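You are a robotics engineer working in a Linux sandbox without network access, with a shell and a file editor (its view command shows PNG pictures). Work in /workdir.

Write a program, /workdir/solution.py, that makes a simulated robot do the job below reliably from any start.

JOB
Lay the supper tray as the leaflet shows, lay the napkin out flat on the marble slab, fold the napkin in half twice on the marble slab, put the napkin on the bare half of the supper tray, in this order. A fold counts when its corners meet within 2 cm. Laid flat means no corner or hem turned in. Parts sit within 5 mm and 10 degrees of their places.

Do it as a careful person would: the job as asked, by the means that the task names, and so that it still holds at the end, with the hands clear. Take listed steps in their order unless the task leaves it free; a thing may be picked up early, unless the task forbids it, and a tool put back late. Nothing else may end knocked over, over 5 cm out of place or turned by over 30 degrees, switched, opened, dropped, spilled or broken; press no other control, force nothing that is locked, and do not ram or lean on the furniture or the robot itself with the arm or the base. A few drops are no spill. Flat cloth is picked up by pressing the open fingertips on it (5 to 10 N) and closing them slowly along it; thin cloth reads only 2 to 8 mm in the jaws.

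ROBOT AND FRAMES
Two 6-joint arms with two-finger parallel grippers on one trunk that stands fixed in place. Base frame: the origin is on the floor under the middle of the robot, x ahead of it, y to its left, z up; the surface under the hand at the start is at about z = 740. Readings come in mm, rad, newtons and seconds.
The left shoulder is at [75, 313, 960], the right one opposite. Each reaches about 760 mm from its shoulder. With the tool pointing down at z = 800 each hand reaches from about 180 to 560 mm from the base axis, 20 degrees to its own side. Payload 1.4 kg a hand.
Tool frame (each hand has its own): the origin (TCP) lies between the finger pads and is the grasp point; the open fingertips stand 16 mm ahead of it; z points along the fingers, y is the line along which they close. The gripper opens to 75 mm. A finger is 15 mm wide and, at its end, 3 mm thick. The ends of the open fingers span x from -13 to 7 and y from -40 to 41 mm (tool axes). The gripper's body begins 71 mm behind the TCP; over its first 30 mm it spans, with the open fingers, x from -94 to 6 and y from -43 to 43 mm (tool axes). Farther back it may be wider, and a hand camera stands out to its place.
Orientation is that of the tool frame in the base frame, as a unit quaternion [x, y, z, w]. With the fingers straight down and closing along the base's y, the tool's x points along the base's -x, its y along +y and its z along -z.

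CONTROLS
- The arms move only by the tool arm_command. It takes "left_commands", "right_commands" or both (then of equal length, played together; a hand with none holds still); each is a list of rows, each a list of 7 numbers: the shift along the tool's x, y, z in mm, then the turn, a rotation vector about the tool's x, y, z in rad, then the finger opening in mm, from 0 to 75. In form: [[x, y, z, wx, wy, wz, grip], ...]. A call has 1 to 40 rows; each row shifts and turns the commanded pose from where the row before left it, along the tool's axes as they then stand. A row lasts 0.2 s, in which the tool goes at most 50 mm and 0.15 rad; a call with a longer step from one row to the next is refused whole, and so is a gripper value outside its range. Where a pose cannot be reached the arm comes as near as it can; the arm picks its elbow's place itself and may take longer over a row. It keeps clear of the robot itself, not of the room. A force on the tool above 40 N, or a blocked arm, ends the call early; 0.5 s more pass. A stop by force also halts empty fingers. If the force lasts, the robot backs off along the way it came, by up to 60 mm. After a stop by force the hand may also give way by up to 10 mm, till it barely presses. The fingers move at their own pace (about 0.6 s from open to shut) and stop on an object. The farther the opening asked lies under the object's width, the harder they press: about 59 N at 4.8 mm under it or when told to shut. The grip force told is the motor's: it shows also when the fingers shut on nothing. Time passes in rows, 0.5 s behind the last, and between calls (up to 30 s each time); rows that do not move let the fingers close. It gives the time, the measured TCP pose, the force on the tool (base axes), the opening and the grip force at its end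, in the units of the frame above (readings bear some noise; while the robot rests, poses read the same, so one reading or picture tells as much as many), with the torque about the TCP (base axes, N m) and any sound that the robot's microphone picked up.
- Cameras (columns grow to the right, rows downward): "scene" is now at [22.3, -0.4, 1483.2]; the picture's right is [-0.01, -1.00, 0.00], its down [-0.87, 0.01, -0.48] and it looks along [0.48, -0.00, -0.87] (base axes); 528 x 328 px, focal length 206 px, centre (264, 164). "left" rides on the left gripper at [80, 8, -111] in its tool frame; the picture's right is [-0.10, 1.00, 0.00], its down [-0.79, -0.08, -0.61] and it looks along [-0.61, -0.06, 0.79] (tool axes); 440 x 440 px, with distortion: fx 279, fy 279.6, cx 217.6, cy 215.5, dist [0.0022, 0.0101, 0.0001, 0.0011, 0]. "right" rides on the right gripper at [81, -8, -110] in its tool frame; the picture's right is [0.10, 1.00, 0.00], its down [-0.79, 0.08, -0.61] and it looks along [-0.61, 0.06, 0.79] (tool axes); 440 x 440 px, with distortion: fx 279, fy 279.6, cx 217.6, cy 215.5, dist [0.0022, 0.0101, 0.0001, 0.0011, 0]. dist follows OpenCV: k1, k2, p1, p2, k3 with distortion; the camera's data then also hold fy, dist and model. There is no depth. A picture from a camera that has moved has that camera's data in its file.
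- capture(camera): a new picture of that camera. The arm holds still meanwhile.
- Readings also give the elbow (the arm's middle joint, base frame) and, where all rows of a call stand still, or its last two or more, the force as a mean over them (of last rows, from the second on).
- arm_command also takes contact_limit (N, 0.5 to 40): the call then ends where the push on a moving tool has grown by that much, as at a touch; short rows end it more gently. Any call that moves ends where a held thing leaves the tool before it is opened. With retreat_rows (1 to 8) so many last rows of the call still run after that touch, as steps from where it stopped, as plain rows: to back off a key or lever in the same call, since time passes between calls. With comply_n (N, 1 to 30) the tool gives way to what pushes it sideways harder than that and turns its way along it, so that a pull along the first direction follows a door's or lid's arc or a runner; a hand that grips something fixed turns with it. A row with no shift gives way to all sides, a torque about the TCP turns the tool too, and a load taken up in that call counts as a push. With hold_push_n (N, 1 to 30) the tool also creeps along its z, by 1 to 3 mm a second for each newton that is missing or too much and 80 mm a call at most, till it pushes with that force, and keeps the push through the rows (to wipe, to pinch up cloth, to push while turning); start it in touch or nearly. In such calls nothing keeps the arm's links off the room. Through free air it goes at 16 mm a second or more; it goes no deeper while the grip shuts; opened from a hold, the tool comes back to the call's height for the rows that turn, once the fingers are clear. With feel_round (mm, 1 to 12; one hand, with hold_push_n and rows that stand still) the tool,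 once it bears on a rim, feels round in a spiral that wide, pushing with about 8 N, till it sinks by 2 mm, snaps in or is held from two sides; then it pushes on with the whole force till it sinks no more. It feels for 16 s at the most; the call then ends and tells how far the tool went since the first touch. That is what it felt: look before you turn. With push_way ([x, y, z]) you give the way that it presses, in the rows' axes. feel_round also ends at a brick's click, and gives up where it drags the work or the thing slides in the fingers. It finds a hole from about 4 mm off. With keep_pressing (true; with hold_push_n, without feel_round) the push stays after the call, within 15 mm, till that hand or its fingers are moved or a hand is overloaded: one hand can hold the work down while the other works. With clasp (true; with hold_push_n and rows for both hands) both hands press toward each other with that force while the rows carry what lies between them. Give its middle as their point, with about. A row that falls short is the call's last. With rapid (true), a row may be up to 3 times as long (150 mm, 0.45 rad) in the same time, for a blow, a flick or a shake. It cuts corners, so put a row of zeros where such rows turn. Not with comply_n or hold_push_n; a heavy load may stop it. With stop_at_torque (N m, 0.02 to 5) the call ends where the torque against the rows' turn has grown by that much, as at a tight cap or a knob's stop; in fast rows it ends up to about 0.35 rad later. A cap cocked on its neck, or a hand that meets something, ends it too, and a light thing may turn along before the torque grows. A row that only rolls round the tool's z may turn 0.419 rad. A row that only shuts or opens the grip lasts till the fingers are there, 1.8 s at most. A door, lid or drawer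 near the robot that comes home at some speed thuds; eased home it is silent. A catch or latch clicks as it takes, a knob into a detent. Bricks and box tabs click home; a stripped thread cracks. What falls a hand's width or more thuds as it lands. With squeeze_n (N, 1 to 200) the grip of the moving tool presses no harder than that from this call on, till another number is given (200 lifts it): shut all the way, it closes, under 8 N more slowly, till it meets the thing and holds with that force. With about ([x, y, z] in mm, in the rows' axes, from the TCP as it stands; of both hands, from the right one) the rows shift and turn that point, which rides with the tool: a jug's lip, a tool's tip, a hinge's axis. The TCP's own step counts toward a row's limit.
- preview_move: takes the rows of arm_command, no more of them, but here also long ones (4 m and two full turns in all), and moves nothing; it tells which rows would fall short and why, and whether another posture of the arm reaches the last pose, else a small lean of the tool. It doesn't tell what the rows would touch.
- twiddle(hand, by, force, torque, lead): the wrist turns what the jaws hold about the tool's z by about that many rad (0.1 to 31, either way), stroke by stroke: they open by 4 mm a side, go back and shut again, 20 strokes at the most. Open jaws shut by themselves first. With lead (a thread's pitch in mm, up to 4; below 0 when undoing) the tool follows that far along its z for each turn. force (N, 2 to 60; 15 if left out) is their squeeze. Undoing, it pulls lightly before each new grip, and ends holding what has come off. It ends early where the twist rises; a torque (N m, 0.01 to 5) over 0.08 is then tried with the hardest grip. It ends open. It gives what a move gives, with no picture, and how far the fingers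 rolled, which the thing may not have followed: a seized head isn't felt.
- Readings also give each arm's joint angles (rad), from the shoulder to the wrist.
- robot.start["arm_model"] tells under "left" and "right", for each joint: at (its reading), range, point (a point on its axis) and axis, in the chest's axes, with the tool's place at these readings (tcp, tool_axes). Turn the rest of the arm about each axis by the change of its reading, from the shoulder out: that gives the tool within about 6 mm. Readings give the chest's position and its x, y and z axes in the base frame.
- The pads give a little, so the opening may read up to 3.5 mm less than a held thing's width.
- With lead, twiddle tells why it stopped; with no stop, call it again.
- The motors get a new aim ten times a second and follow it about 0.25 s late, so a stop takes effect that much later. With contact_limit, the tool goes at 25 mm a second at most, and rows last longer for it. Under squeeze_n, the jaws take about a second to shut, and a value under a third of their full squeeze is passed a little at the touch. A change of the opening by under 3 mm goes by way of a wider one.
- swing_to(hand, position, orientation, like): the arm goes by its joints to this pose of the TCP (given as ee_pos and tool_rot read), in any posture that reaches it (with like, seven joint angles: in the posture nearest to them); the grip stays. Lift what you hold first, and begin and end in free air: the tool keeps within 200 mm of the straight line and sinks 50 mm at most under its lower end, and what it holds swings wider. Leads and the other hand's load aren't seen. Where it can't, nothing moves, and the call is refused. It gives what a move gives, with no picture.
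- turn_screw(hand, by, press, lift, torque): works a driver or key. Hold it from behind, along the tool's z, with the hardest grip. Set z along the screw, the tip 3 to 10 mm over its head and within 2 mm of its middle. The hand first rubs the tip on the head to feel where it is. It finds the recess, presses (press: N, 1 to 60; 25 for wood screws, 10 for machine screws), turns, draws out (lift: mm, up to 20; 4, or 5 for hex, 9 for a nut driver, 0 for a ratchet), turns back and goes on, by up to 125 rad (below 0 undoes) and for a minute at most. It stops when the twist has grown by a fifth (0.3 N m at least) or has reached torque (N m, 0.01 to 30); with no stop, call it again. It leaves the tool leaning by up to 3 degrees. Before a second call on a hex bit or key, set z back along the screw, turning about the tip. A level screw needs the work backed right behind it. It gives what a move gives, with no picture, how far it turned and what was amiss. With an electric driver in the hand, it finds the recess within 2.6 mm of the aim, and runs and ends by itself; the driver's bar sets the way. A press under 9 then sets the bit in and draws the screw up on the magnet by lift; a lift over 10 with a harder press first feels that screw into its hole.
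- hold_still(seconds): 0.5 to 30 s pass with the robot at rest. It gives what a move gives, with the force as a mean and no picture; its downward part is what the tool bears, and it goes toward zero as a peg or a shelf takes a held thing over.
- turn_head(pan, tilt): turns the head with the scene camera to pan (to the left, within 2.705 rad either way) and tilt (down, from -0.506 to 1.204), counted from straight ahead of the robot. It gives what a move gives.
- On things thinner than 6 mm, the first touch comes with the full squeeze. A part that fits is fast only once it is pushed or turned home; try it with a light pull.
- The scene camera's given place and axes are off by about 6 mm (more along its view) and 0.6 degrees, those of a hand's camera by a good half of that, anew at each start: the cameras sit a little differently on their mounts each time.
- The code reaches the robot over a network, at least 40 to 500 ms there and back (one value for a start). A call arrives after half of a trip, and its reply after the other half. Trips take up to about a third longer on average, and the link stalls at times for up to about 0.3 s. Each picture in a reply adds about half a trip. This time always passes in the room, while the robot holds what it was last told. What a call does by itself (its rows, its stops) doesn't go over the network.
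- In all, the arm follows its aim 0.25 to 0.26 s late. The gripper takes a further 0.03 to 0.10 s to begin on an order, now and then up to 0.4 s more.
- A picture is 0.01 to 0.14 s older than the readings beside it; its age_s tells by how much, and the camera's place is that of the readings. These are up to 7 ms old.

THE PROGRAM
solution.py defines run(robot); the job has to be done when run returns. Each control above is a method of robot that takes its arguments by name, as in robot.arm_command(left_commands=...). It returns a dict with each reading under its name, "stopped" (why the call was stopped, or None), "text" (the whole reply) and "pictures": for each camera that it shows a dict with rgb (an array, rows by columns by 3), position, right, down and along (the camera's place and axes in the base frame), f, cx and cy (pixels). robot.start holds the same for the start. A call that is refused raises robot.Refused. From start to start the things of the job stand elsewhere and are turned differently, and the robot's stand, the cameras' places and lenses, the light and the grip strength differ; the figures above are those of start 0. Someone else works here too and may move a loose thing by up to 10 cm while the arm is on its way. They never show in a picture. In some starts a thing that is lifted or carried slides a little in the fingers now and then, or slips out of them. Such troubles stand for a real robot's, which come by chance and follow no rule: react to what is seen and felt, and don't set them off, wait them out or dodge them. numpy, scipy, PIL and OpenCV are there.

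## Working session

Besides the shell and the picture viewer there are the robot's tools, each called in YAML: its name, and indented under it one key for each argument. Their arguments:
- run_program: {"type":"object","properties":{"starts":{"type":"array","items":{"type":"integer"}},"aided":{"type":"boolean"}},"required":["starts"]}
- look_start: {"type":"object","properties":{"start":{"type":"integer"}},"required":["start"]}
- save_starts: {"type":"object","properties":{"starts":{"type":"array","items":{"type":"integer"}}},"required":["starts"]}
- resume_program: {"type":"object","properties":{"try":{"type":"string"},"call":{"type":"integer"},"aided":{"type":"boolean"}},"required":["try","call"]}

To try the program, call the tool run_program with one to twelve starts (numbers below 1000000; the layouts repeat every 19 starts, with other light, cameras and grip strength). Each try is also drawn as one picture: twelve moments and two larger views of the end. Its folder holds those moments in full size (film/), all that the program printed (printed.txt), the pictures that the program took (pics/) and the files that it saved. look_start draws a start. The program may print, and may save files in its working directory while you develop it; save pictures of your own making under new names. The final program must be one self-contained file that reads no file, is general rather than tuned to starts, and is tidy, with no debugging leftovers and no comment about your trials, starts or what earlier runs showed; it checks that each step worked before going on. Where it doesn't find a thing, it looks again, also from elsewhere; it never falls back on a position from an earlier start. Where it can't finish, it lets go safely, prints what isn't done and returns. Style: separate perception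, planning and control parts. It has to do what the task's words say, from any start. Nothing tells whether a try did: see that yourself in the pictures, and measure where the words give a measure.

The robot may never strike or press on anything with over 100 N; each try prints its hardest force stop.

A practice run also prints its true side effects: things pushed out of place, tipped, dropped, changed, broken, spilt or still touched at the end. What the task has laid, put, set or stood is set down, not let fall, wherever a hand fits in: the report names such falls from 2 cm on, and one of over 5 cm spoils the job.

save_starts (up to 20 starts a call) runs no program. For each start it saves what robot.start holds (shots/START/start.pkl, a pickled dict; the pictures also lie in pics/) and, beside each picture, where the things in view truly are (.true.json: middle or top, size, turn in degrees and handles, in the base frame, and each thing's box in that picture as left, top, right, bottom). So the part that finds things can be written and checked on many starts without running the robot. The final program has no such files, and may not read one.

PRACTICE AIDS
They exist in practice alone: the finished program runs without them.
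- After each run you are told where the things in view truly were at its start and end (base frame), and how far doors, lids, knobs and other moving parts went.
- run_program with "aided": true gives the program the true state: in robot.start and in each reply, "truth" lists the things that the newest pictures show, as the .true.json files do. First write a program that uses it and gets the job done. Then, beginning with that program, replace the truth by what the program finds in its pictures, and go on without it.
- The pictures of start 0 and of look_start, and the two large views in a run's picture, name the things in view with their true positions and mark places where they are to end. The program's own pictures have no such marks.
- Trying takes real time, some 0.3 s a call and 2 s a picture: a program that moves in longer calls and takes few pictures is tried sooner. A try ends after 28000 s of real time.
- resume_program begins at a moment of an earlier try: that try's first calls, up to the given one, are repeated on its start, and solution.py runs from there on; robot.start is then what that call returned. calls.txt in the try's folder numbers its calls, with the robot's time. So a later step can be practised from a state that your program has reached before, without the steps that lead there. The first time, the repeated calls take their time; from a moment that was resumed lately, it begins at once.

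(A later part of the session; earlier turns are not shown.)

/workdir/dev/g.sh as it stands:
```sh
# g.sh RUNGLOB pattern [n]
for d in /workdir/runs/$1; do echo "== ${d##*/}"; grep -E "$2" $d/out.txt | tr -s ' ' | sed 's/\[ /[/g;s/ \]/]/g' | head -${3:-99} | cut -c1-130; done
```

```bash
cd /workdir && sh dev/g.sh '031_start0' '.' 130; ls runs/031_start0
```

```text
== 031_start0
37 cal 0.25897905392040743 2241
42 tray 0.6 [5.2 1.6 -3.4]
47 found cup 0.64 err [-1.3 -1.6 -3.7] tilt 1/0
47 PLAN cup left 75.0 True [470.2 -86.6 772.1] [0. 0. 1.] [-0.5 0. -0.9]
49 hover 0.54 err [-0.7 -5.4 -6.4] tilt 1/0
55 shut 54.8 0.42 err [2.3 -3.8 -6.4] tilt 2/0 [3.9 -0.2 13.9] [-0.5 0. -0.9]
57 held 54.8 0.42 err [2. -7.9 -8.6] tilt 2/1 [3.7 -0.6 14.2] [-27.6 1.8 -50.2]
59 held 54.8 0.52 err [1.1 -6. 0.2] tilt 1/4 [4.2 -0.8 13.7] [-27.8 1.9 -50.1]
59 seat 0.37 seen [-8.9 2.4 58.1] true [-9. 4. 56.5]
61 held 54.8 0.53 err [-1.8 -11.6 0.3] tilt 2/4 [4.4 -0.8 13.4] [-27.8 1.8 -50.1]
61 seat 0.27 seen [0.3 11.7 23.1] true [-1. 13. 22.5]
67 held 54.8 0.47 err [-0.1 -6.8 -0.] tilt 1/3 [4.6 -0. 13.2] [-28.1 1.4 -49.9]
67 seat 0.0 seen [0. 4.5 6.7] true [-3. 1. 6.5] [-0.2 3.7 -5.3]
73 held 54.8 0.48 err [0.5 -7.2 -0.2] tilt 1/3 [4.6 0.1 13.2] [-28.1 1.2 -49.9]
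73 seat 0.0 seen [0.6 4.1 5.5] true [-3. 1. 5.5] [0.6 3.9 -6.4]
79 held 54.8 0.47 err [0.9 -7.3 0.4] tilt 0/2 [4.4 -0.2 13.4] [-28.1 1.3 -49.9]
79 seat 0.26 seen [-2.2 -5.6 9.] true [-3. -2. 8.5] [1.1 1.4 -2.8]
80 down [-0.6 -2.3 2.9] seen [-2.2 -5.6 9.] true [0. 3. 0.5]
87 found cup 0.6 err [-0.6 -0.8 -7.8] tilt 1/0
87 seated? cup [1.3 3.6 -4.8]
87 PLAN cup right 75.0 True [470.2 -86.6 772.1] [0. 0. 1.] [-0.1 0. -1.]
89 hover 0.63 err [-1.2 -0.3 -4.2] tilt 0/0
95 shut 54.4 0.56 err [-1.9 -0.6 -4.2] tilt 1/0 [1.1 0.4 16.9] [-0.1 0. -1.]
97 held 54.4 0.61 err [-0.6 0.1 -4.4] tilt 1/1 [0.7 0.3 17.3] [-7.1 0.3 -56.9]
99 held 54.4 0.59 err [-1.2 2.8 -5.] tilt 1/2 [0.8 0.3 17.2] [-7.1 0.4 -56.9]
99 seat 0.46 seen [-2.5 -4.6 65.3] true [-4. -3. 67.5]
101 held 54.4 0.58 err [-1.4 0.7 -4.5] tilt 1/2 [0.7 0.3 17.3] [-7.1 0.5 -56.9]
101 seat 0.36 seen [-1. 0.6 25.7] true [-3. 2. 27.5]
107 held 54.4 0.58 err [-3.2 1.9 -5.1] tilt 0/1 [0.8 0.3 17.2] [-7.2 0.4 -56.8]
107 seat 0.28 seen [1.4 -0.4 12.] true [0. 1. 14.5] [0.3 0.9 -0.]
113 held 54.4 0.57 err [-1.7 -0.6 -5.3] tilt 0/1 [0.7 0.3 17.2] [-7.1 0.4 -56.9]
113 seat 0.19 seen [-1.7 1.7 9.7] true [-3. 3. 12.5] [-0.1 -0.7 -2.2]
119 held 54.4 0.56 err [-4. 4.1 -5.3] tilt 1/2 [0.6 0.5 17.3] [-7. 0.1 -56.9]
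119 seat 0.0 seen [-3. -0.6 9.7] true [-2. -4. 12.5] [-2.9 -0.7 -2.2]
120 down [0.5 0.7 5.2] seen [-3. -0.6 9.7] true [1. -3. 7.5]
121 down2 [0.3 0.6 5.1] seen [-3. -0.6 9.7] true [1. -3. 7.5]
127 found cup 0.69 err [-2.9 1.1 -3.5] tilt 11/11
127 seated? cup [0.1 -0.9 3.]
127 PLAN cup right 75.0 True [470.2 -86.6 772.1] [0. 0. 1.] [-0.1 -0. -1.]
129 hover 0.63 err [-0.4 -0.8 -4.] tilt 9/11
135 shut 55.0 0.55 err [-2.5 4.3 -5.1] tilt 10/12 [-3.1 0.6 15.8] [-0.2 -0. -1.]
137 held 55.0 0.59 err [-1.2 0.5 -5.3] tilt 10/12 [-2.9 0.5 15.7] [-13.8 -0.9 -55.6]
139 held 55.0 0.58 err [-2. 3.2 -5.4] tilt 2/3 [-2.8 0.4 15.7] [-14. -0.6 -55.6]
139 seat 0.44 seen [-4.7 -3. 60.6] true [-6. -3. 63.5]
141 held 55.0 0.56 err [-1.4 2.6 -4.4] tilt 1/2 [-2.9 0.4 15.7] [-13.9 -0.4 -55.6]
141 seat 0.33 seen [-2.8 -1.2 27.2] true [-4. -1. 29.5]
147 held 55.0 0.54 err [-1.6 3.5 -5.8] tilt 1/2 [-3. 0.5 15.8] [-13.8 -0.5 -55.6]
147 seat 0.0 seen [-4.1 -1.3 6.9] true [-5. -2. 10.5] [-3.9 -1.3 -4.9]
153 held 55.0 0.56 err [-2.4 3.2 -6.9] tilt 1/2 [-2.9 0.6 15.7] [-13.9 -0.6 -55.6]
153 seat 0.0 seen [-2.9 -0.6 7.8] true [-3. -1. 12.5] [-2.5 -0.5 -4.3]
159 held 55.0 0.55 err [-2.1 3.4 -5.9] tilt 0/2 [-2.8 0.5 15.6] [-13.9 -0.5 -55.6]
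159 seat 0.0 seen [-1.5 -0.4 8.8] true [-2. -1. 12.5] [-1.4 -0.2 -3.2]
160 down [0.8 0.9 1.3] seen [-1.5 -0.4 8.8] true [0. 1. 2.5]
166 found cup 0.65 err [-3.4 1.2 -2.6] tilt 0/0
166 seated? cup [-0.6 -0.1 -0.9]
171 found bottle 0.45 err [-1.8 -5. 1.3] tilt 1/0
171 PLAN bottle left 60 True [474.2 -160.6 784.6] [0. 0. 1.] [-0.6 0. -0.8]
173 hover 0.31 err [-1.6 -4.6 -0.7] tilt 3/0
176 shut 36.8 0.17 err [-1.9 -5.2 -0.9] tilt 10/0 [1.8 -0.3 7.9] [-0.4 -0. -0.9]
178 held 36.8 0.28 err [-0.3 -3.8 -5.9] tilt 12/1 [4.3 -0.5 12.9] [-23.3 -0.2 -52.3]
178 TROUBLE the bottle can't be set down as it is held None
184 found bottle 0.5 err [0.1 -5.9 2.3] tilt 2/0
184 PLAN bottle left 60 True [474.2 -160.6 784.6] [0. 0. 1.] [-0.6 0. -0.8]
186 hover 0.34 err [-0.8 -4.1 -1.5] tilt 0/0
189 shut 36.4 0.19 err [-2.5 -4.2 -2.3] tilt 5/0 [4.1 -0.2 9.1] [-0.5 -0. -0.9]
191 held 36.4 0.25 err [0.2 -3.9 -4.7] tilt 8/0 [4.6 -0.5 12.6] [-26.1 0.1 -51.]
191 TROUBLE the bottle can't be set down as it is held None
197 found bottle 0.52 err [-1.6 -2.3 -0.9] tilt 1/0
197 PLAN bottle left 60 True [474.2 -160.6 784.6] [0. 0. 1.] [-0.6 -0. -0.8]
199 hover 0.44 err [0.6 -4.6 -4.3] tilt 3/0
203 shut 36.6 0.27 err [1.5 1.7 -6.] tilt 4/0 [-3.1 0.1 14.8] [-0.6 -0. -0.8]
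205 held 36.6 0.31 err [5.9 -0.8 -6.3] tilt 4/1 [-2.9 -0.3 14.9] [-36.5 -1.8 -44.2]
208 held 36.6 0.33 err [1.5 -6.1 3.5] tilt 1/1 [-2.9 -0.7 15.1] [-35.9 -1.1 -44.7]
208 seat 0.29 seen [-5.5 12.2 66.4] true [-4. 8. 61.]
210 held 36.6 0.29 err [-1.7 -11. 2.8] tilt 2/1 [-3.2 -0.6 15.4] [-36.6 -1.1 -44.1]
210 seat 0.31 seen [4.5 8.5 25.7] true [5. 5. 22.]
216 held 36.6 0.29 err [-0.4 -8.8 0.9] tilt 1/3 [-3.3 -0.7 15.4] [-36. -0.9 -44.5]
216 seat 0.31 seen [1.3 -1.1 10.2] true [2. -2. 8.] [2.8 3.8 -2.2]
222 held 36.6 0.26 err [-0.7 -10.2 1.6] tilt 0/2 [-3.5 -0.8 15.6] [-36. -0.8 -44.6]
222 seat 0.3 seen [0.6 1. 11.4] true [1. 1. 9.] [-0. 0.6 -0.1]
223 down [0.4 0.5 5.6] seen [0.6 1. 11.4] true [0. 1. 0.]
224 down2 [0.3 0.5 5.5] seen [0.6 1. 11.4] true [0. 1. 0.]
231 found bottle 0.51 err [-1.7 -3. -4.8] tilt 1/0
231 seated? bottle [0.4 -0.8 -1.]
236 found shaker 0.4 err [-2.1 -1. -3.6] tilt 2/0
236 PLAN shaker left 52.6 False [268.2 -90.6 777.] [0. 0. 1.] [-0.1 0. -1.]
238 hover 0.34 err [-0.4 -4.6 -4.8] tilt 1/0
242 shut 28.9 0.35 err [0.1 -2. -5.4] tilt 2/1 [-3.5 -0. 9.4] [-0.1 -0. -1.]
244 held 28.9 0.38 err [2.3 -2.8 -6.7] tilt 2/1 [-4.1 -0.3 10.2] [-6.9 0. -56.9]
246 held 28.9 0.3 err [0.3 -2.2 3.2] tilt 1/2 [-3.8 -0.3 9.6] [-6.8 0.2 -56.9]
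248 held 28.9 0.28 err [-0.5 -4.1 2.4] tilt 0/2 [-3.8 -0.2 9.6] [-6.8 0.2 -56.9]
249 down [0.7 1. 3.4] seen [0.3 1.5 13.4] true [-206. 140. 1.]
256 found shaker 0.13 err [38.4 40.6 -18.] tilt 90/0
268 found shaker 0.19 err [42.4 29.2 -21.] tilt 88/0
290 found shaker 0.21 err [235.8 7.2 -28.] tilt 91/0
290 TROUBLE FAILED the shaker is not in view
295 found spoon 0.56 err [-2.8 -2.4 -1.5] tilt 87/0
295 PLAN spoon left 34 False [303.2 -130.6 753.] [0.7 0.7 0.] [0.2 -0. -1.]
297 hover 0.54 err [-1.5 -3.6 -1.5] tilt 89/0
300 shut 10.9 0.4 err [-0.8 -2.9 -2.6] tilt 89/0 [3.4 -0.2 13.3] [-1. 0. -0.2]
302 held 10.9 0.44 err [1.2 -4.7 -2.9] tilt 89/1 [3.4 -0.1 12.9] [-55.9 0.2 -12.4]
304 held 10.9 0.42 err [-0.7 -4.6 4.4] tilt 88/1 [3.6 -0.2 13.3] [-55.4 0.2 -14.7]
308 held 10.9 0.4 err [-2.8 -6.9 6.2] tilt 89/2 [3.4 -0.1 14.2] [-55.1 0.1 -15.6]
309 down [-0.1 -1.2 7.] seen [0.8 1.6 9.2] true [-107.2 46.8 -8.]
310 down2 [-0.2 -1.2 6.9] seen [0.8 1.6 9.2] true [-106.2 46.8 -8.]
317 found spoon 0.49 err [-1.8 -2.1 -4.7] tilt 88/0
317 PLAN spoon right 34 True [412.2 -172.6 759.6] [0. 1. -0.] [-0. 0. -1.]
319 hover 0.64 err [-2.1 2.6 -5.] tilt 89/0
325 shut 10.9 0.41 err [-3.7 0.2 -5.7] tilt 87/2 [8.7 0.3 11.5] [-1. -0. -0.]
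327 held 10.9 0.4 err [-3.2 1.1 -4.3] tilt 89/2 [9.2 0.2 10.1] [-57.3 -0.5 1.2]
329 held 10.9 0.41 err [-2.7 0.7 -2.] tilt 91/3 [9.6 0.2 8.7] [-57.2 -0.3 2.6]
329 seat 0.55 seen [0.5 -1.1 71.] true [1. -0.5 70.]
331 held 10.9 0.45 err [-3.5 -0.3 -2.3] tilt 89/1 [9.5 0.1 8.5] [-57.3 -0.4 1.8]
331 seat 0.52 seen [0.7 2.6 30.3] true [1.5 3.5 29.]
337 held 10.9 0.44 err [-2.4 0.7 -3.4] tilt 90/2 [9.5 0.1 8.8] [-57.3 -0.5 1.7]
337 seat 0.5 seen [0.1 -0.9 12.6] true [0. -0.5 12.] [0.2 -0.5 0.5]
338 down [0.2 -1. 2.3] seen [0.1 -0.9 12.6] true [1.5 -0.5 0.]
344 found spoon 0.62 err [-2.8 3.3 -3.4] tilt 91/0
344 seated? spoon [0.7 1.7 -0.8]
344 PLAN spoon right 34 True [412.2 -172.6 759.6] [0. 1. -0.] [0.1 -0. -1.]
346 hover 0.36 err [-4.6 3.7 -3.1] tilt 91/0
352 shut 10.9 0.35 err [-2.1 4.4 -4.1] tilt 90/0 [3. 0.1 7.4] [-1. -0. -0.2]
354 held 10.9 0.36 err [-3.1 3.9 -7.4] tilt 86/1 [2.5 0.3 9.3] [-56. -0.7 -12.3]
356 held 10.9 0.38 err [-1.5 -2.2 -8.3] tilt 89/12 [2.6 0.3 9.6] [-55.8 -0.6 -13.1]
356 seat 0.6 seen [-12.2 -0.6 66.6] true [-13. 1.5 72.]
358 held 10.9 0.38 err [-3.8 -0.3 -8.5] tilt 89/12 [2.8 0.2 9.3] [-55.6 -0.7 -13.7]
358 seat 0.59 seen [2.2 -0.7 29.7] true [2. 2.5 35.]
362 held 10.9 0.35 err [-2.4 -1.4 -7.6] tilt 90/12 [2.9 0.2 9.2] [-55.6 -0.7 -13.8]
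362 seat 0.59 seen [-1.9 1.4 11.9] true [-1.5 4.5 17.] [0.1 0.3 0.6]
368 held 10.9 0.38 err [-3.4 -0.2 -8.1] tilt 89/13 [2.9 0.2 9.3] [-55.5 -0.6 -14.1]
calls.txt
film
film.png
log.pkl
out.txt
pics
printed.txt
solution.py
```

```bash
cd /workdir && sh dev/g.sh '031_*' 'PLAN|TROUBLE|END|seated|down ' 70 | cut -c1-110
```

```text
== 031_start0
47 PLAN cup left 75.0 True [470.2 -86.6 772.1] [0. 0. 1.] [-0.5 0. -0.9]
80 down [-0.6 -2.3 2.9] seen [-2.2 -5.6 9.] true [0. 3. 0.5]
87 seated? cup [1.3 3.6 -4.8]
87 PLAN cup right 75.0 True [470.2 -86.6 772.1] [0. 0. 1.] [-0.1 0. -1.]
120 down [0.5 0.7 5.2] seen [-3. -0.6 9.7] true [1. -3. 7.5]
127 seated? cup [0.1 -0.9 3.]
127 PLAN cup right 75.0 True [470.2 -86.6 772.1] [0. 0. 1.] [-0.1 -0. -1.]
160 down [0.8 0.9 1.3] seen [-1.5 -0.4 8.8] true [0. 1. 2.5]
166 seated? cup [-0.6 -0.1 -0.9]
171 PLAN bottle left 60 True [474.2 -160.6 784.6] [0. 0. 1.] [-0.6 0. -0.8]
178 TROUBLE the bottle can't be set down as it is held None
184 PLAN bottle left 60 True [474.2 -160.6 784.6] [0. 0. 1.] [-0.6 0. -0.8]
191 TROUBLE the bottle can't be set down as it is held None
197 PLAN bottle left 60 True [474.2 -160.6 784.6] [0. 0. 1.] [-0.6 -0. -0.8]
223 down [0.4 0.5 5.6] seen [0.6 1. 11.4] true [0. 1. 0.]
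231 seated? bottle [0.4 -0.8 -1.]
236 PLAN shaker left 52.6 False [268.2 -90.6 777.] [0. 0. 1.] [-0.1 0. -1.]
249 down [0.7 1. 3.4] seen [0.3 1.5 13.4] true [-206. 140. 1.]
290 TROUBLE FAILED the shaker is not in view
295 PLAN spoon left 34 False [303.2 -130.6 753.] [0.7 0.7 0.] [0.2 -0. -1.]
309 down [-0.1 -1.2 7.] seen [0.8 1.6 9.2] true [-107.2 46.8 -8.]
317 PLAN spoon right 34 True [412.2 -172.6 759.6] [0. 1. -0.] [-0. 0. -1.]
338 down [0.2 -1. 2.3] seen [0.1 -0.9 12.6] true [1.5 -0.5 0.]
344 seated? spoon [0.7 1.7 -0.8]
344 PLAN spoon right 34 True [412.2 -172.6 759.6] [0. 1. -0.] [0.1 -0. -1.]
375 down [0.5 2. 3.2] seen [-3.3 1.7 9.9] true [1. 3.5 7.]
381 seated? spoon [0.3 1.1 0.6]
381 PLAN spoon right 34 True [412.2 -172.6 759.6] [0. 1. -0.] [0.1 -0.1 -1.]
410 down [1.3 -0.4 0.4] seen [-0.4 -2. 10.2] true [1. 2.5 7.]
416 seated? spoon [-0.8 0.1 3.7]
416 END cup [-1. 1. -0.5] 0 126.0
416 END bottle [1. 1. 0.] 0 18.0
416 END shaker [-207. 141. 0.] 0 -54.0
416 END spoon [1.5 3.5 -1.] 0 -89.0
== 031_start1
47 PLAN cup left 75.0 True [523. -84.2 773.7] [-0. 0. 1.] [-0.4 0. -0.9]
68 down [1.8 0.2 6.3] seen [0.1 0.2 6.5] true [0. 2. 1.5]
82 down [1. 0.4 9.3] seen [-1.7 2.5 10.3] true [0. 2. 2.5]
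90 down [0.7 -0.1 9.] seen [0.1 1.1 9.] true [-1. 2. 2.5]
98 down [1. -0.1 9.5] seen [-0.3 0.9 8.8] true [-1. 3. 2.5]
106 down [1.3 -0.1 10.] seen [0.5 0.5 9.4] true [-1. 3. 2.5]
115 seated? cup [1.7 1.4 -1.1]
120 PLAN bottle left 60 False [356. -128.1 788.] [0. 0. 1.] [-0.3 0. -1.]
135 down [0.5 -0.2 4.4] seen [0. 0.5 11.] true [-173. 37. 0.]
143 PLAN bottle right 60 True [527. -158.2 786.2] [-0. 0. 1.] [-0.3 0. -1.]
145 TROUBLE the bottle has been moved None
149 PLAN bottle right 60 True [527. -158.2 786.2] [-0. 0. 1.] [-0.2 0. -1.]
151 TROUBLE the bottle has been moved None
155 PLAN bottle right 60 True [527. -158.2 786.2] [-0. 0. 1.] [-0.3 0. -1.]
157 TROUBLE the bottle has been moved None
161 PLAN bottle right 60 True [527. -158.2 786.2] [-0. 0. 1.] [-0.2 0. -1.]
187 down [-4.6 -0.8 2.3] seen [-0.9 0.2 15.] true [-23. -1. 9.]
193 PLAN bottle right 48 True [527. -158.2 786.2] [-0. 0. 1.] [-0.8 0.1 -0.6]
226 down [1.5 -1.2 2.9] seen [-1.9 -1.4 9.7] true [-1. 0. 0.]
232 seated? bottle [-1.6 -0.3 -1.5]
237 PLAN shaker left 52.6 False [321. -88.1 777.] [0. 0. 1.] [-0.1 0. -1.]
252 down [1.4 -0.5 3.] seen [0.9 -0.4 14.4] true [-203. 141. 0.]
293 TROUBLE FAILED the shaker is not in view
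298 PLAN spoon left 34 False [356. -128.1 753.] [-0. -1. 0.] [-0.3 -0. -1.]
315 down [3.7 -3.6 7.2] seen [-0. 0.8 10.7] true [-104. 42.5 -9.]
323 PLAN spoon right 34 True [465. -170.2 761.2] [0. 1. -0.] [0.2 0. -1.]
331 TROUBLE the fingers missed the spoon None
337 PLAN spoon right 34 True [465. -170.2 761.2] [0. 1. -0.] [0.1 0. -1.]
345 TROUBLE the fingers missed the spoon None
351 PLAN spoon right 34 True [465. -170.2 761.2] [0. 1. -0.] [0.1 0. -1.]
359 TROUBLE the fingers missed the spoon None
365 PLAN spoon right 34 True [465. -170.2 761.2] [0. 1. -0.] [0.1 0. -1.]
373 TROUBLE the fingers missed the spoon None
379 PLAN spoon right 34 True [465. -170.2 761.2] [0. 1. -0.] [0.1 0. -1.]
387 TROUBLE the fingers missed the spoon None
393 PLAN spoon right 34 True [465. -170.2 761.2] [0. 1. -0.] [0.2 0. -1.]
401 TROUBLE the fingers missed the spoon None
407 PLAN spoon right 34 True [465. -170.2 761.2] [0. 1. -0.] [0.1 0. -1.]
415 TROUBLE the fingers missed the spoon None
417 TROUBLE FAILED the spoon is not in its place
417 END cup [1. 3. -0.5] 0 9.0
417 END bottle [0. 1. 0.] 0 -119.0
417 END shaker [-204. 146. 0.] 0 -148.0
417 END spoon [-105. 43.5 -10.] 0 90.0
== 031_start11
47 PLAN cup left 75.0 True [521.1 -86.5 772.9] [-0. 0. 1.] [-0.6 0. -0.8]
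79 down [-3.4 -2.6 5.] seen [-6.7 -1.7 11.7] true [-1. 3. 2.5]
93 down [0.3 -0.7 8.3] seen [-0.3 -0.8 8.1] true [0. 3. 2.5]
101 down [1.9 -2.2 9.4] seen [1.2 0.3 9.] true [0. 3. 2.5]
110 seated? cup [2.5 -1.9 -1.]
115 PLAN bottle left 60 False [354.1 -130.4 788.] [0. 0. 1.] [-0.2 0. -1.]
133 down [-1.1 0.5 2.1] seen [-0.7 -1.7 7.8] true [-169. 37. 0.]
140 PLAN bottle right 60 True [525. -160.5 785.4] [-0. 0. 1.] [-0.1 -0. -1.]
170 down [-4.2 -2.5 -6.6] seen [-0.1 1.9 8.3] true [-13. 1. 7.]
176 PLAN bottle right 48 True [525. -160.5 785.4] [-0. 0. 1.] [-0.8 0.1 -0.6]
203 down [0.9 0. 2.4] seen [0.6 -0. 13.4] true [0. 0. 5.]
209 seated? bottle [0.5 -0.1 -0.2]
214 PLAN shaker left 52.6 False [354.1 -130.4 763.3] [-0.7 0.7 0.] [-0.2 -0. -1.]
228 down [-3.5 2. 0.6] seen [-2.5 0.6 11.4] true [-173. 100. -14.]
235 PLAN shaker right 52.6 False [354.1 -130.4 763.3] [0.7 -0.7 0.] [-0.3 0.3 -0.9]
242 TROUBLE the fingers missed the shaker None
284 TROUBLE FAILED the shaker is not in view
289 PLAN spoon left 34 False [354.1 -130.4 753.] [0.7 -0.7 0.] [-0.3 0. -1.]
307 down [0.6 -2.8 30.8] seen [0.5 -3.2 31.4] true [-105.2 42.2 20.]
315 PLAN spoon right 34 True [463. -172.4 760.4] [0. 1. -0.] [-0. 0. -1.]
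336 down [-0.3 0.4 8.] seen [-1.1 0.1 13.4] true [6. -2.2 8.]
344 down [-0. 0.9 8.7] seen [-0. 1.1 11.8] true [6. -1.2 8.]
352 down [-0.2 3.7 7.] seen [-0.7 -0.1 8.9] true [5.5 -3.1 8.]
368 down [1.7 5.2 10.1] seen [0.4 0.5 11.5] true [7. -1.2 8.]
376 PLAN spoon right 34 True [463. -172.4 760.4] [0. 1. -0.] [0.3 -0. -1.]
395 down [1.6 -0.9 3.9] seen [0.4 -1. 10.6] true [1.5 0.5 10.]
401 seated? spoon [0.8 0.1 2.1]
401 PLAN spoon right 34 True [463. -172.4 760.4] [0. 1. -0.] [0.2 -0. -1.]
408 TROUBLE a hand was stopped stopped in row 10 (right hand): the held thing left the tool; the commanded pos
415 TROUBLE FAILED the spoon can't be taken where it is
415 END cup [1. 3. -0.5] 0 -54.0
415 END bottle [2. 1. 0.] 0 75.0
415 END shaker [-170. 102. -14.] 89 -140.0
415 END spoon [-0.5 -4.5 -1.] 0 -91.0
== 031_start15
47 PLAN cup left 75.0 True [467.6 -32.7 772.4] [0. 0. 1.] [0. 0.1 -1.]
80 down [-1.5 -3.9 6.7] seen [-0.1 -3.9 9.8] true [-7. 0. 7.5]
100 down [0.1 -3. 2.7] seen [0.4 -4. 8.9] true [0. 3. 0.5]
107 seated? cup [1.8 3.1 -3.9]
112 PLAN bottle left 60 False [300.8 -77.2 767.] [0.7 -0.7 0.] [-0.2 -0. -1.]
127 down [-0.4 -1.7 4.3] seen [-1.3 -1.5 12.2] true [-166. 35. -20.]
135 PLAN bottle right 60 True [471.8 -106.7 784.9] [0. 0. 1.] [0.5 -0. -0.9]
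168 down [0.7 0.7 2.8] seen [-2. 0.6 11.1] true [0. 1. 0.]
174 seated? bottle [0.2 -1.2 0.3]
179 PLAN shaker left 52.6 False [265.6 -37.3 777.] [0. 0. 1.] [0. 0. -1.]
193 down [2.1 -1.5 1.5] seen [2.4 -1.7 11.2] true [-202. 136. 0.]
232 TROUBLE FAILED the shaker is not in view
237 PLAN spoon left 34 False [300.8 -77.2 753.] [1. 0. 0.] [-0. -0. -1.]
252 down [-1.9 0.4 9.4] seen [-0.8 -1.1 14.3] true [-106.5 48.5 -2.]
260 PLAN spoon right 34 True [409.9 -118.9 759.9] [-0. 1. -0.] [0. 0. -1.]
289 down [-1.5 2.3 7.1] seen [-1.9 3.6 14.3] true [-1.5 4.5 7.]
296 seated? spoon [-0. 2. -0.5]
296 PLAN spoon right 22 True [409.9 -118.9 759.9] [-0. 1. -0.] [0.2 -0. -1.]
328 down [0.7 2.5 6.6] seen [-2.5 3.3 11.5] true [1. 1.5 10.]
348 down [0.9 1. 2.8] seen [1.7 -2.7 11.7] true [0. 5.5 5.]
354 seated? spoon [0.8 2.1 -0.4]
354 PLAN spoon right 34 True [409.9 -118.9 759.9] [-0. 1. -0.] [0.1 -0. -1.]
387 down [-1.2 0.5 1.] seen [-0.1 1.2 13.8] true [-1. 2.5 0.]
393 seated? spoon [-0.2 1.4 -0.7]
393 PLAN spoon right 22 True [409.9 -118.9 759.9] [-0. 1. -0.] [0.1 -0. -1.]
426 down [4. 0.6 6.1] seen [0.1 -2.7 10.9] true [2. 6.5 9.]
446 down [-1.2 2.2 2.1] seen [-0.1 3. 13.3] true [-0.5 4.5 4.]
452 seated? spoon [0.5 1.2 -0.4]
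452 PLAN spoon right 22 True [409.9 -118.9 759.9] [-0. 1. -0.] [0.1 -0. -1.]
473 down [-0.5 1.9 3.2] seen [-0.3 -0.3 11.4] true [2.5 4.5 7.]
479 seated? spoon [-0.6 3.6 1.]
479 PLAN spoon right 34 True [409.9 -118.9 759.9] [-0. 1. -0.] [0.1 -0. -1.]
512 down [2.4 5.8 11.2] seen [1.7 3.5 17.2] true [1.5 8.5 13.]
532 down [2.1 10.1 14.9] seen [1.6 6.5 19.5] true [0.5 14.5 15.]
540 PLAN spoon right 34 True [409.9 -118.9 759.9] [-0. 1. -0.] [0.1 -0. -1.]
573 down [1.2 3.6 4.9] seen [-3.8 4.2 10.5] true [10.8 2.5 7.]
576 TROUBLE FAILED the spoon is not in its place
576 END cup [-1.2 4.1 -0.5] 0 -118.0
576 END bottle [0.2 2.2 0.] 0 3.0
576 END shaker [-202.1 135.7 0.] 0 18.0
576 END spoon [13.5 2.1 3.] 143 -67.0
== 031_start2
46 PLAN cup left 75.0 False [300.3 25. 775.5] [-0. -1. 0.] [-0.3 0. -1.]
64 down [-3.8 2.9 -0.9] seen [0.7 -0.1 10.] true [-171. -37. 0.5]
70 PLAN cup right 75.0 True [467.1 69.9 773.8] [0. 0. 1.] [-0.8 0. -0.6]
82 TROUBLE an arm was stopped on its way stopped in row 8 (right hand): the held thing left the tool; the comm
90 PLAN cup right 75.0 True [467.1 69.9 773.8] [0. 0. 1.] [-0.7 0. -0.7]
112 down [0. 2.8 9.8] seen [-1. 0.1 10.1] true [3. -5. 7.5]
126 down [-0.6 0.3 9.3] seen [-1.5 1.2 10.1] true [2. -8. 8.5]
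140 down [0.7 -0.4 8.6] seen [-1.1 -0.2 9.6] true [3. -8. 8.5]
148 down [0.5 -0.3 8.9] seen [1.4 3.4 13.5] true [2. -7. 7.5]
157 seated? cup [1.8 -2.9 0.1]
161 PLAN bottle left 60 True [471.5 -4.1 786.3] [0. 0. 1.] [-0.3 0. -1.]
194 down [-4.2 -0.5 -1.8] seen [-2.9 4.8 8.2] true [-4. 10. 8.]
201 TROUBLE FAILED the bottle can't be taken where it is
206 PLAN shaker left 52.6 True [471.8 -68.1 775.3] [0. 0. 1.] [-0.4 0. -0.9]
238 down [-5.7 -3.3 7.] seen [-3.3 -1.3 12.6] true [-5. 1. 8.]
258 down [0.4 2.5 1.2] seen [-0.3 5.5 8.7] true [0. 1. 0.]
265 seated? shaker [0.5 0.7 -0.3]
270 PLAN spoon left 34 True [409.5 -16.5 761.3] [-0. 1. -0.] [-0.1 0. -1.]
303 down [2.7 1.3 13.3] seen [3. 4. 17.6] true [2. 1.4 16.]
319 down [3.9 -5.2 13.] seen [4. -6.4 13.6] true [1.5 3.5 15.]
327 seated? spoon [-1.4 6.5 1.6]
327 PLAN spoon left 34 False [300.3 25. 753.] [1. 0. 0.] [-0.1 0. -1.]
336 TROUBLE a hand was stopped stopped in row 9 (left hand): the held thing left the tool; the commanded pose 
344 PLAN spoon right 34 True [409.5 -16.5 761.3] [-0. 1. -0.] [0. -0. -1.]
377 down [1.7 -0.8 6.5] seen [0.7 -2.3 10.] true [1. -3.5 9.]
397 down [1.8 0.7 4.5] seen [7.1 8.6 18.4] true [1.5 -1.5 9.]
405 TROUBLE FAILED the spoon can't be taken where it is
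405 END cup [1. 1. -0.5] 0 44.0
405 END bottle [-32. 37. -19.] 105 -160.0
405 END shaker [0. 1. 0.] 0 117.0
405 END spoon [1. -1.5 0.] 0 90.0
== 031_start3
46 PLAN cup left 75.0 True [520.5 68.7 777.5] [-0. 0. 1.] [-0.5 -0. -0.9]
79 down [-2.2 2.1 2.9] seen [-1.9 1.9 8.3] true [-8. 4. 7.5]
85 seated? cup [-4.1 -0.3 3.6]
85 PLAN cup left 75.0 True [520.5 68.7 777.5] [-0. 0. 1.] [-0.3 -0. -0.9]
116 down [-2.5 1.7 3.3] seen [-2. 1.5 8.2] true [-7. 6. 7.5]
122 seated? cup [-3.6 -3.3 3.2]
122 PLAN cup left 75.0 True [520.5 68.7 777.5] [-0. 0. 1.] [-0.3 -0. -1.]
152 down [-1.6 1. 3.7] seen [-1.7 1.1 9.] true [-6. 6. 7.5]
158 seated? cup [-2.1 0.6 3.4]
158 PLAN cup left 75.0 True [520.5 68.7 777.5] [-0. 0. 1.] [-0.3 0. -1.]
191 down [-1.4 2. 3.3] seen [-1.5 2.1 8.1] true [-5. 5. 7.5]
197 seated? cup [-2.5 -3.3 2.7]
197 PLAN cup left 75.0 True [520.5 68.7 777.5] [-0. 0. 1.] [-0.3 -0. -0.9]
227 down [-4.4 -2.5 3.9] seen [-3.5 -2.1 9.9] true [-7. 4. 7.5]
233 seated? cup [-4.8 -0.9 4.6]
233 PLAN cup left 75.0 True [520.5 68.7 777.5] [-0. 0. 1.] [-0.3 0. -0.9]
265 down [-2.1 1.8 4.7] seen [-2.5 2.2 6.8] true [-8. 2. 8.5]
285 down [1.3 -0.1 2.1] seen [1.4 0. 10.1] true [0. 3. 0.5]
291 seated? cup [-0.9 -0.5 -0.4]
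295 PLAN bottle left 60 False [354. 22.9 767.] [0.7 -0.7 0.] [-0.5 0. -0.9]
312 down [-0.2 1.1 0.9] seen [-0.1 0.5 11.] true [-174. 34. -18.]
318 PLAN bottle right 60 True [525.3 -5.2 790.] [-0. 0. 1.] [0.5 -0. -0.8]
340 down [-1.5 -1.3 -2.4] seen [-0.5 0.1 11.6] true [-4. -1. 8.]
346 seated? bottle [-0.9 -0.7 -1.3]
351 PLAN shaker left 52.6 False [354. 22.9 763.3] [0.7 -0.7 0.] [-0.3 -0. -1.]
366 down [-1.1 -0.8 -0.1] seen [-0.8 1.4 11.1] true [-173. 97. -14.]
404 TROUBLE FAILED the shaker is not in view
408 PLAN spoon left 34 False [434.2 615.9 755.] [-0.7 0.7 0.] [0. -0. -1.]
423 down [1.4 -1. 2.5] seen [0.9 -1.4 11.6] true [-28.5 636.2 -7.]
429 PLAN spoon left 34 True [463.4 -17.9 765.] [-0. 1. -0.] [-0.1 -0. -1.]
462 down [-1.4 -0.8 -0.3] seen [-2. -4.5 12.] true [1. 8.5 0.]
468 seated? spoon [1.6 2. -1.1]
468 END cup [0. 3. -0.5] 0 62.0
468 END bottle [1. 2. 0.] 0 61.0
468 END shaker [-172. 98. -14.] 89 -136.0
468 END spoon [1. 8.5 -1.] 0 -90.0
== 031_start8
47 PLAN cup left 75.0 True [469.1 -130.6 773.5] [0. 0. 1.] [-0.5 -0. -0.8]
80 down [-3.7 2.6 4.8] seen [-1.6 0. 8.6] true [-6. 11. 7.5]
88 seated? cup [-1.5 3.6 3.2]
88 PLAN cup right 75.0 True [469.1 -130.6 773.5] [0. 0. 1.] [0.1 -0. -1.]
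115 down [1. 0.4 0.7] seen [-1.1 -0.1 8.1] true [-1. 1. 2.5]
121 seated? cup [-1. 0.5 -0.7]
123 TROUBLE FAILED an arm was stopped on its way
125 TROUBLE FAILED an arm was stopped on its way
130 PLAN spoon left 34 False [302.5 -175.9 753.] [0.7 -0.7 0.] [-0.3 -0. -1.]
147 down [-0.3 -0.7 6.4] seen [-1.2 0.4 9.6] true [-102.2 44.2 -8.]
155 TROUBLE FAILED the spoon can't be taken where it is
155 END cup [-1. 2. -0.5] 0 32.0
155 END bottle [-305. 696. -8.] 0 -167.0
155 END shaker [-28. 674. 2.] 0 -92.0
155 END spoon [-104.1 43.2 -10.] 0 132.0
== 031_start9
47 PLAN cup left 75.0 True [574.2 10.6 775.2] [-0. -0. 1.] [-0.5 0.1 -0.9]
78 down [-0.4 0.1 4.7] seen [1.4 -0.9 12.7] true [-4. 5. 7.5]
85 seated? cup [0. -1.2 3.6]
85 PLAN cup left 75.0 True [574.2 10.6 775.2] [-0. -0. 1.] [-0.6 0. -0.8]
118 down [1.9 0.1 1.2] seen [-4.4 3.6 5.8] true [-1. 2. 0.5]
124 seated? cup [0.3 -4.2 2.4]
124 PLAN cup left 75.0 True [574.2 10.6 775.2] [-0. -0. 1.] [-0.6 -0.1 -0.8]
156 down [0.3 2.5 5.5] seen [-4. 2.9 9.] true [-3. 13. 7.5]
176 down [1.9 -0.8 7.9] seen [-3.6 1.4 7.6] true [-2. -8. 7.5]
185 seated? cup [0.1 -4. 3.8]
185 PLAN cup right 75.0 True [574.2 10.6 775.2] [-0. -0. 1.] [-0.6 -0. -0.8]
218 down [1.1 1.6 3.5] seen [-3.2 -2. 7.6] true [-2. 2. 4.5]
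225 seated? cup [0.4 0.4 0.1]
229 TROUBLE FAILED the bottle can't be taken where it is
233 PLAN shaker left 52.6 False [406.8 -31.6 763.3] [-1. 0. 0.] [-0.1 -0. -1.]
248 down [1.5 -1.9 0.6] seen [0.6 0.9 11.4] true [-167. 99. -13.]
266 PLAN shaker right 52.6 True [576.7 -127.5 776.7] [-0. -0. 1.] [-0.6 -0.1 -0.8]
269 TROUBLE the shaker has been moved None
274 TROUBLE FAILED the shaker can't be taken where it is
278 PLAN spoon left 34 True [515.3 -74.8 762.7] [0. 1. 0.] [-0.5 -0. -0.9]
280 TROUBLE the spoon has been moved None
284 PLAN spoon left 34 False [406.8 -31.6 753.] [1. 0. 0.] [-0.1 -0. -1.]
303 down [1. -1. 30.7] seen [0.5 -1. 30.4] true [-106.5 46.5 20.]
311 PLAN spoon right 34 True [515.3 -74.8 762.7] [0. 1. 0.] [-0.1 0. -1.]
337 down [-0.5 1. 0.4] seen [0.9 0.5 13.2] true [0. 1.5 1.]
343 seated? spoon [1. 0.3 -1.6]
343 END cup [0. 2. -0.5] 0 94.0
343 END bottle [105. 475. -29.] 90 176.0
343 END shaker [-167. 89. -14.] 89 -93.0
343 END spoon [0. 1.5 -1.] 0 -90.0
```

View /workdir/runs/031_start0/film.png

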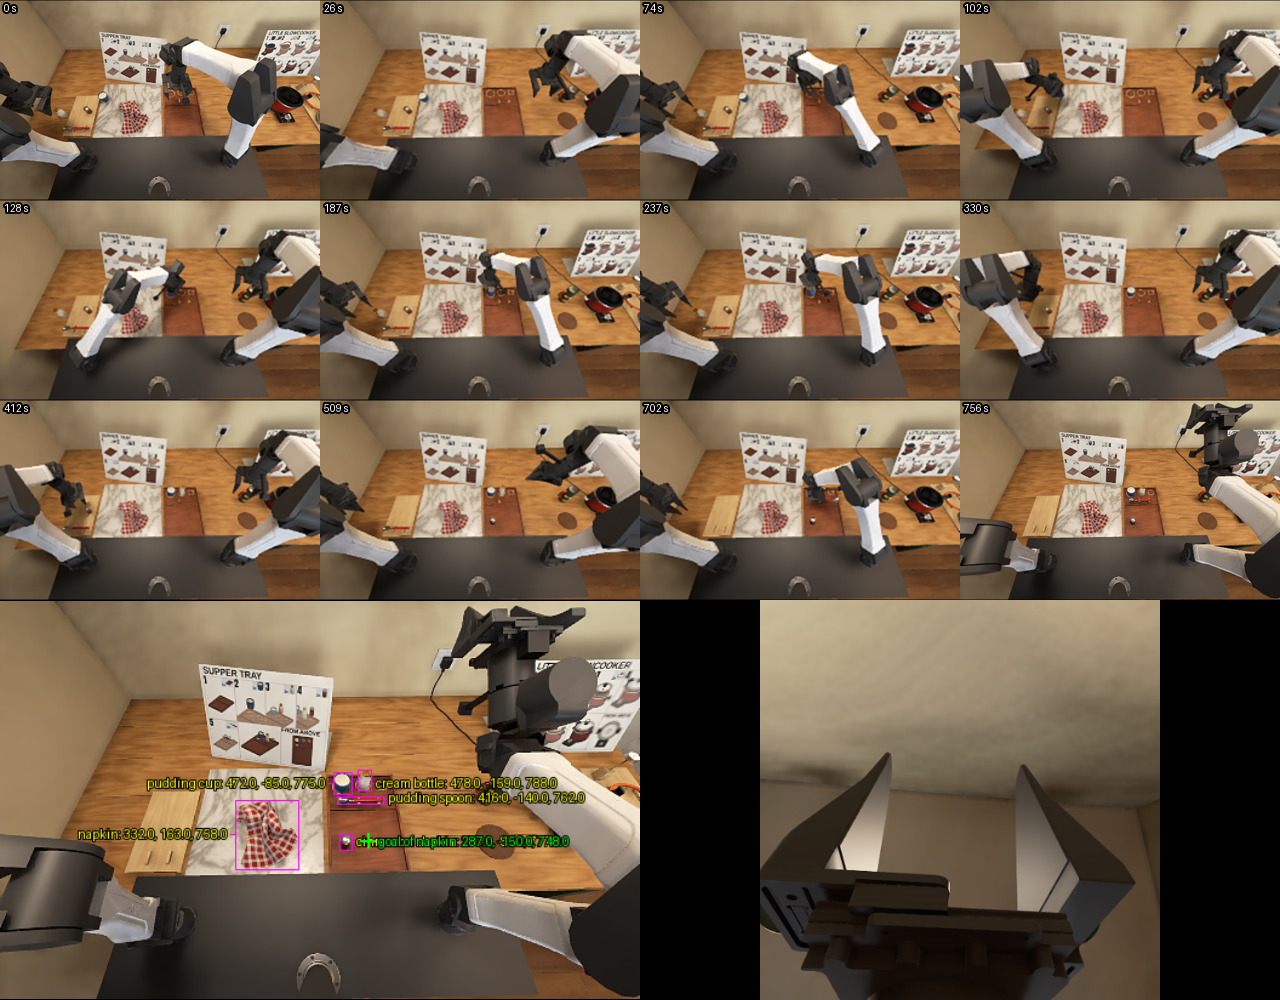

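```bash
cd /workdir && cat dev/vw.py dev/pv.py dev/lg.py dev/t_items.py dev/fake2.py dev/fake.py dev/t_plan.py
```

```text
# offline: calibrated Views of a run
import sys,pickle,importlib,types;sys.path.insert(0,'/workdir/dev')
from lg import *
import glob,os
S=types.ModuleType('S')
exec(compile(''.join(open(f).read() for f in sorted(glob.glob('/workdir/dev/p[0-9]*.py'))),'S','exec'),S.__dict__)
S.P=lambda *a:print(*a,end=' ')
def views(run,base=None):
    L=load(run);B=load(base) if base else L
    M={s:S.ArmModel(B[0][2],s) for s in('left','right')};er=[kw for n,kw,r in B if n=='note:models'][-1]
    for s in M: M[s].errors=er[s]['errors']
    V={};i=-1;T={}
    for n,kw,r in L:
        if n.startswith('note'): continue
        i+=1;T={**T,**{t['name']:t for t in r.get('truth') or []}}
        if n=='capture' and kw['camera']!='scene':
            s=kw['camera'];v=V[i]=S.View(r['pictures'][s],M[s],np.array(last[s+'_joint angles'])[S.JOINTS],last[s+'_opening']);v.truth=T
        elif 'left_joint angles' in r: last=r
    for s in M: M[s].white=S.find_white([V[k] for k in V if k<=37 and V[k].model.side==s])
    return V
def top(im): return np.ascontiguousarray(im[::-1,::-1])
def save(ims,cols,name='a'):
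    ims=[np.dstack([i]*3) if i.ndim==2 else i for i in ims];h=max(i.shape[0] for i in ims);w=max(i.shape[1] for i in ims)
    ims=[np.pad(i,((0,h-i.shape[0]),(0,w-i.shape[1]),(0,0))) for i in ims]
    while len(ims)%cols: ims.append(ims[0]*0)
    cv2.imwrite(f'/workdir/tmp/{name}.png',np.uint8(np.vstack([np.hstack(ims[i:i+cols]) for i in range(0,len(ims),cols)]))[...,::-1])
# pv.py RUN cols size first last : hand pictures of a run -> tmp/a.png
import sys;sys.path.insert(0,'/workdir/dev')
from lg import *
run,cols,size=sys.argv[1],int(sys.argv[2]),int(sys.argv[3])
c=[l for l in load(run) if not l[0].startswith('note')]
sel=[]
for a in sys.argv[4:]:
    lo,hi=(a.split('-')*2)[:2];sel+=range(int(lo),min(int(hi)+1,len(c)))
out=[]
for i in sel or range(1,len(c)):
    if c[i][0]=='capture':
        p=cv2.resize(list(c[i][2]['pictures'].values())[0]['rgb'][:370,35:405],(size,size),interpolation=cv2.INTER_AREA);cv2.putText(p,str(i),(3,14),0,.5,(0,255,0));out.append(p)
while len(out)%cols: out.append(out[0]*0)
cv2.imwrite('/workdir/tmp/a.png',np.vstack([np.hstack(out[i:i+cols]) for i in range(0,len(out),cols)])[...,::-1])
import pickle,cv2,numpy as np
np.set_printoptions(precision=2,suppress=True,linewidth=170)
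def load(run):
    L=pickle.load(open(f'/workdir/runs/{run}/log.pkl','rb'))
    for n,kw,r in L:
        for p in r.get('pictures',{}).values(): p['rgb']=cv2.imdecode(p['rgb'],1)
    return L
import sys,time;sys.path.insert(0,'/workdir/dev')
from sets import *
NM=dict(cup='pudding cup',bottle='cream bottle',shaker='cinnamon shaker',spoon='pudding spoon')
def draw(shape,pose,w,half=70,k=2):
    c=w.project(pose[0]);M=np.float32([[k,0,k*(half-c[0])],[0,k,k*(half-c[1])]]);im=cv2.warpAffine(w.rgb,M,(int(2*half*k),)*2,flags=cv2.INTER_CUBIC)
    for part in shape:
        for p in w.project(part.edges((w.place-pose[0])@pose[1])[0]@pose[1].T+pose[0]):
            u,v=np.int32(np.round(M@[*p,1]))
            if 0<=u<im.shape[1] and 0<=v<im.shape[0]: im[v,u]=(0,255,0)
    return im
if __name__=='__main__':
  for run in sys.argv[1:] or runs():
    V=views(run);W=[V[k] for k in V if k<=37];T=first_truth(V);t=T['supper tray']['centre'];o=run[9:];t0=time.time()
    for it in S.make_items():
        pose,q=it.search(W,[120,t[1]+100],[760,t[1]+930])
        if pose is None: o+=' NONE';continue
        e=pose[0]+(28.5*pose[1][:,2] if it.name=='spoon' else 0)-T[NM[it.name]]['centre']
        o+=f" | {it.name[:2]} {q:.2f} {e.round().astype(int)} t{np.degrees(np.arccos(pose[1][2,2])):.0f}/{T[NM[it.name]]['tilt']}"
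    print(o,round(time.time()-t0,1))
# dry run of the item control code with ideal perception
import sys,re
src=open('/workdir/dev/fake.py').read();exec(src[:src.index('S.Calibration.solve=')])
import types,os
sys.path.insert(0,'/workdir/dev');import t_plan;t_plan.S=S
os.chdir('/workdir/tmp');np.set_printoptions(precision=1,suppress=True)
S.fit_shape=lambda shape,guess,*a,**k:(guess,.6)
S.Item.search=lambda s,*a,**k:(s.pose,.6)
S.TrayWork.holds=staticmethod(lambda a,i:True)
for n in sys.argv[1:]:
    open('out.txt','w');R=Fake(int(n));S.DEV=S._Logged(R);S.ie=S.se=lambda *a:'';W=t_plan.world(int(n));W.hands=S.Hands(S.DEV);W.find_tray()
    for it in W.items:
        try: W.lay(it)
        except S.Trouble as e: print(e)
    print(n,S.DEV.calls(),[l for l in open('out.txt') if 'TROUB' in l][:4])
# kinematic stand-in for dry runs of the planning code
import sys,pickle,json,glob,numpy as np,os
sys.path.insert(0,'/workdir');import solution as S
from scipy.spatial.transform import Rotation
class Fake:
    class Refused(Exception):pass
    def __init__(s,n):
        s.start=pickle.load(open(f'/workdir/shots/{n}/start.pkl','rb'))
        s.start['truth']=sum([json.load(open(f))['things'] for f in glob.glob(f'/workdir/shots/{n}/pics/*.true.json')],[])
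        s.k={h:S.Kinematics(s.start,h) for h in('left','right')};s.p={h:s.k[h].pose(s.k[h].at) for h in s.k};s.r=dict(s.start);s.t=0
    def rep(s):
        for h in s.k: s.r[h+'_joint angles']=np.insert(s.k[h].solve(*s.p[h]),2,0)
        return dict(s.r,pictures={})
    def swing_to(s,hand,position,orientation,like=None): s.p[hand]=np.array(position),Rotation.from_quat(orientation).as_matrix();return s.rep()
    def arm_command(s,**kw):
        for h in s.k:
            for r in kw.get(h+'_commands',[]):
                p,R=s.p[h];s.p[h]=p+R@r[:3],R@S.turn(r[3:6]);s.r[h+'_opening']=max(r[6],1.5*(p[2]<770 or s.r[h+'_opening']==1.5))
        return s.rep()
    def capture(s,camera): return s.start
    def hold_still(s,seconds): return s.rep()
S.Calibration.solve=lambda s:0;S.Calibration.add=lambda s,v:0
import cv2
ST=[0]
S.Napkin.still_lies=lambda *a:False
for nm in('draw_out','spread','fold','move_to_tray'): S.after(S.NapkinWork,nm,lambda *a:ST.__setitem__(0,ST[0]+1))
S.Napkin.motion=lambda s,*a:(np.eye(3),np.zeros(3))
def look(s,old=S.NapkinWork.look):
    m=s.middle[:2]-[6,0];sl=s.table.slab[:2];h=144;S.truth()['napkin']['lies_open']=1
    sq=lambda a,b,c,d:m+np.array([[a,c],[b,c],[b,d],[a,d]])
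    poly=[sl+np.array([[-68,-119],[60,-20],[35,75],[-150,40],[-150,-20],[-125,-80]]),m+np.array([[-20,-90],[120,30],[125,170],[-70,140],[-75,0]]),sq(-h,h,-h,110),sq(-h,h,-h,h),sq(0,h,-h,h),sq(0,h,0,h),sq(-72,72,-72,72)][ST[0]]
    def mosaic(v,pts,l):
        im=np.zeros(pts.shape[:2],'f4');cv2.fillPoly(im,[np.int32(poly-pts[0,0,:2])[:,::-1].copy()],1);return im,im>-1
    S.mosaic=mosaic;return old(s)
S.NapkinWork.look=look
os.chdir('/workdir/tmp')
for n in sys.argv[1:]:
    ST[0]=0;open('out.txt','w');S.run(Fake(int(n)));t=open('out.txt').read();print(n,[l.split(')] [')[0].replace('1.5, ','').replace('pinch ','') for l in t.split('\n') if ' pinch ' in l or 'TROUB' in l],t[t.find('Traceback'):][-900:])
os.system('rm -rf /workdir/tmp/lock*')
# offline: transfer plans from true poses
import sys,time,json;sys.path.insert(0,'/workdir/dev')
from t_items import *
def world(n):
    st=pickle.load(open(f'/workdir/shots/{n}/start.pkl','rb'));T={}
    for k in(n+19,n):
        for f in glob.glob(f'/workdir/shots/{k}/pics/*.true.json'): T.update({t['name']:t for t in json.load(open(f))['things']})
    H=S.Hands(types.SimpleNamespace(start=st));W=S.TrayWork.__new__(S.TrayWork);W.hands=H;W.items=S.make_items();t=np.array(T['supper tray']['centre']);b=T['serving board'];Z=lambda d:S.about(S.UP,np.radians(d))
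    lf=T.get('supper tray leaflet',dict(centre=[822,192,873],yaw=-76) if n==9 else dict(centre=t+[350,300,121],yaw=-90))
    W.table=types.SimpleNamespace(slab=S.Box(t+[15,330,-12],[200,200,0]),board=S.Box(np.array(b['centre'])-[0,0,5],[135,80,5],Z(b['yaw']+90)),leaflet=S.Box(lf['centre']+Z(lf['yaw']+90)@[-28,0,0],[148,210,1],Z(lf['yaw']+90)@S.about([0,1,0],-1.1)))
    W.tray=S.Tray(S.Box(t,[1,1,1]),W.items);W.napkin=S.Box(t+[-30,305,-12],[110,95,60])
    for it in W.items:
        d=T.get(NM[it.name],dict(centre=[171,486,780],tilt=0,yaw=0));c=np.array(d['centre'],float)
        it.pose=(c+28.5*S.way(np.radians(d['yaw'])),S.lying(np.radians(d['yaw']+180))) if not it.stands else (c,S.lying(np.radians(d['yaw']+{(9,'bottle'):90,(11,'shaker'):90,(15,'bottle'):90}.get((n,it.name),-90)))) if d['tilt']>45 else (c,np.eye(3))
    return W
def chain(W,it):
    o=it.name[:2]+':';goal=W.tray.seat(it);M=[a.model for a in W.hands.both]
    for _ in range(5):
        W.note_solids(it)
        try: k,op,st,tg=S.plan_transfer(M,it,goal,W.resting_places(it),W.hands.solids)
        except S.Trouble: o+='FAIL';break
        tool=M[k].pose(st[-1]);z=np.degrees(np.arcsin(tool[1][2]));o+=f"{'LR'[k]}({-z[0]:.0f},{z[1]:.0f}{',n' if op<min(2*it.radius+15,74) else ''})"
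        try:
            s2=S.plan_setting_down(M[k],it,S.compose(S.inverse(tool),it.pose),tg,W.hands.solids);held=S.compose(S.inverse(tool),it.pose);a=W.hands.both[k]
            W.note_solids();S.free_path(M[k],W.hands.polar(a,20,280,975),st[0],W.hands.room(a,op,True),40);W.note_solids(it)
            a.load=S.Balls(held[0]+np.outer(np.linspace(*it.ends,6),held[1][:,2]),max(it.radius,12));S.free_path(M[k],st[0],s2[0],W.hands.room(a,2*it.radius,True),40)
        except S.Trouble as e: o+=f'<{e}>'
        W.hands.both[k].load=None;it.pose=tg
        if tg is goal: break
        o+=f"[{tg[0][0]:.0f},{tg[0][1]:.0f}{'' if tg[1][2,2]>.7 else ',y%d'%np.degrees(S.heading(tg[1][:,2]))}]"
    it.pose=goal;return o
if __name__=='__main__':
  for n in map(int,sys.argv[1:]):
    W=world(n);t0=time.time();print(n,*[chain(W,it) for it in W.items],round(time.time()-t0),flush=True)
```

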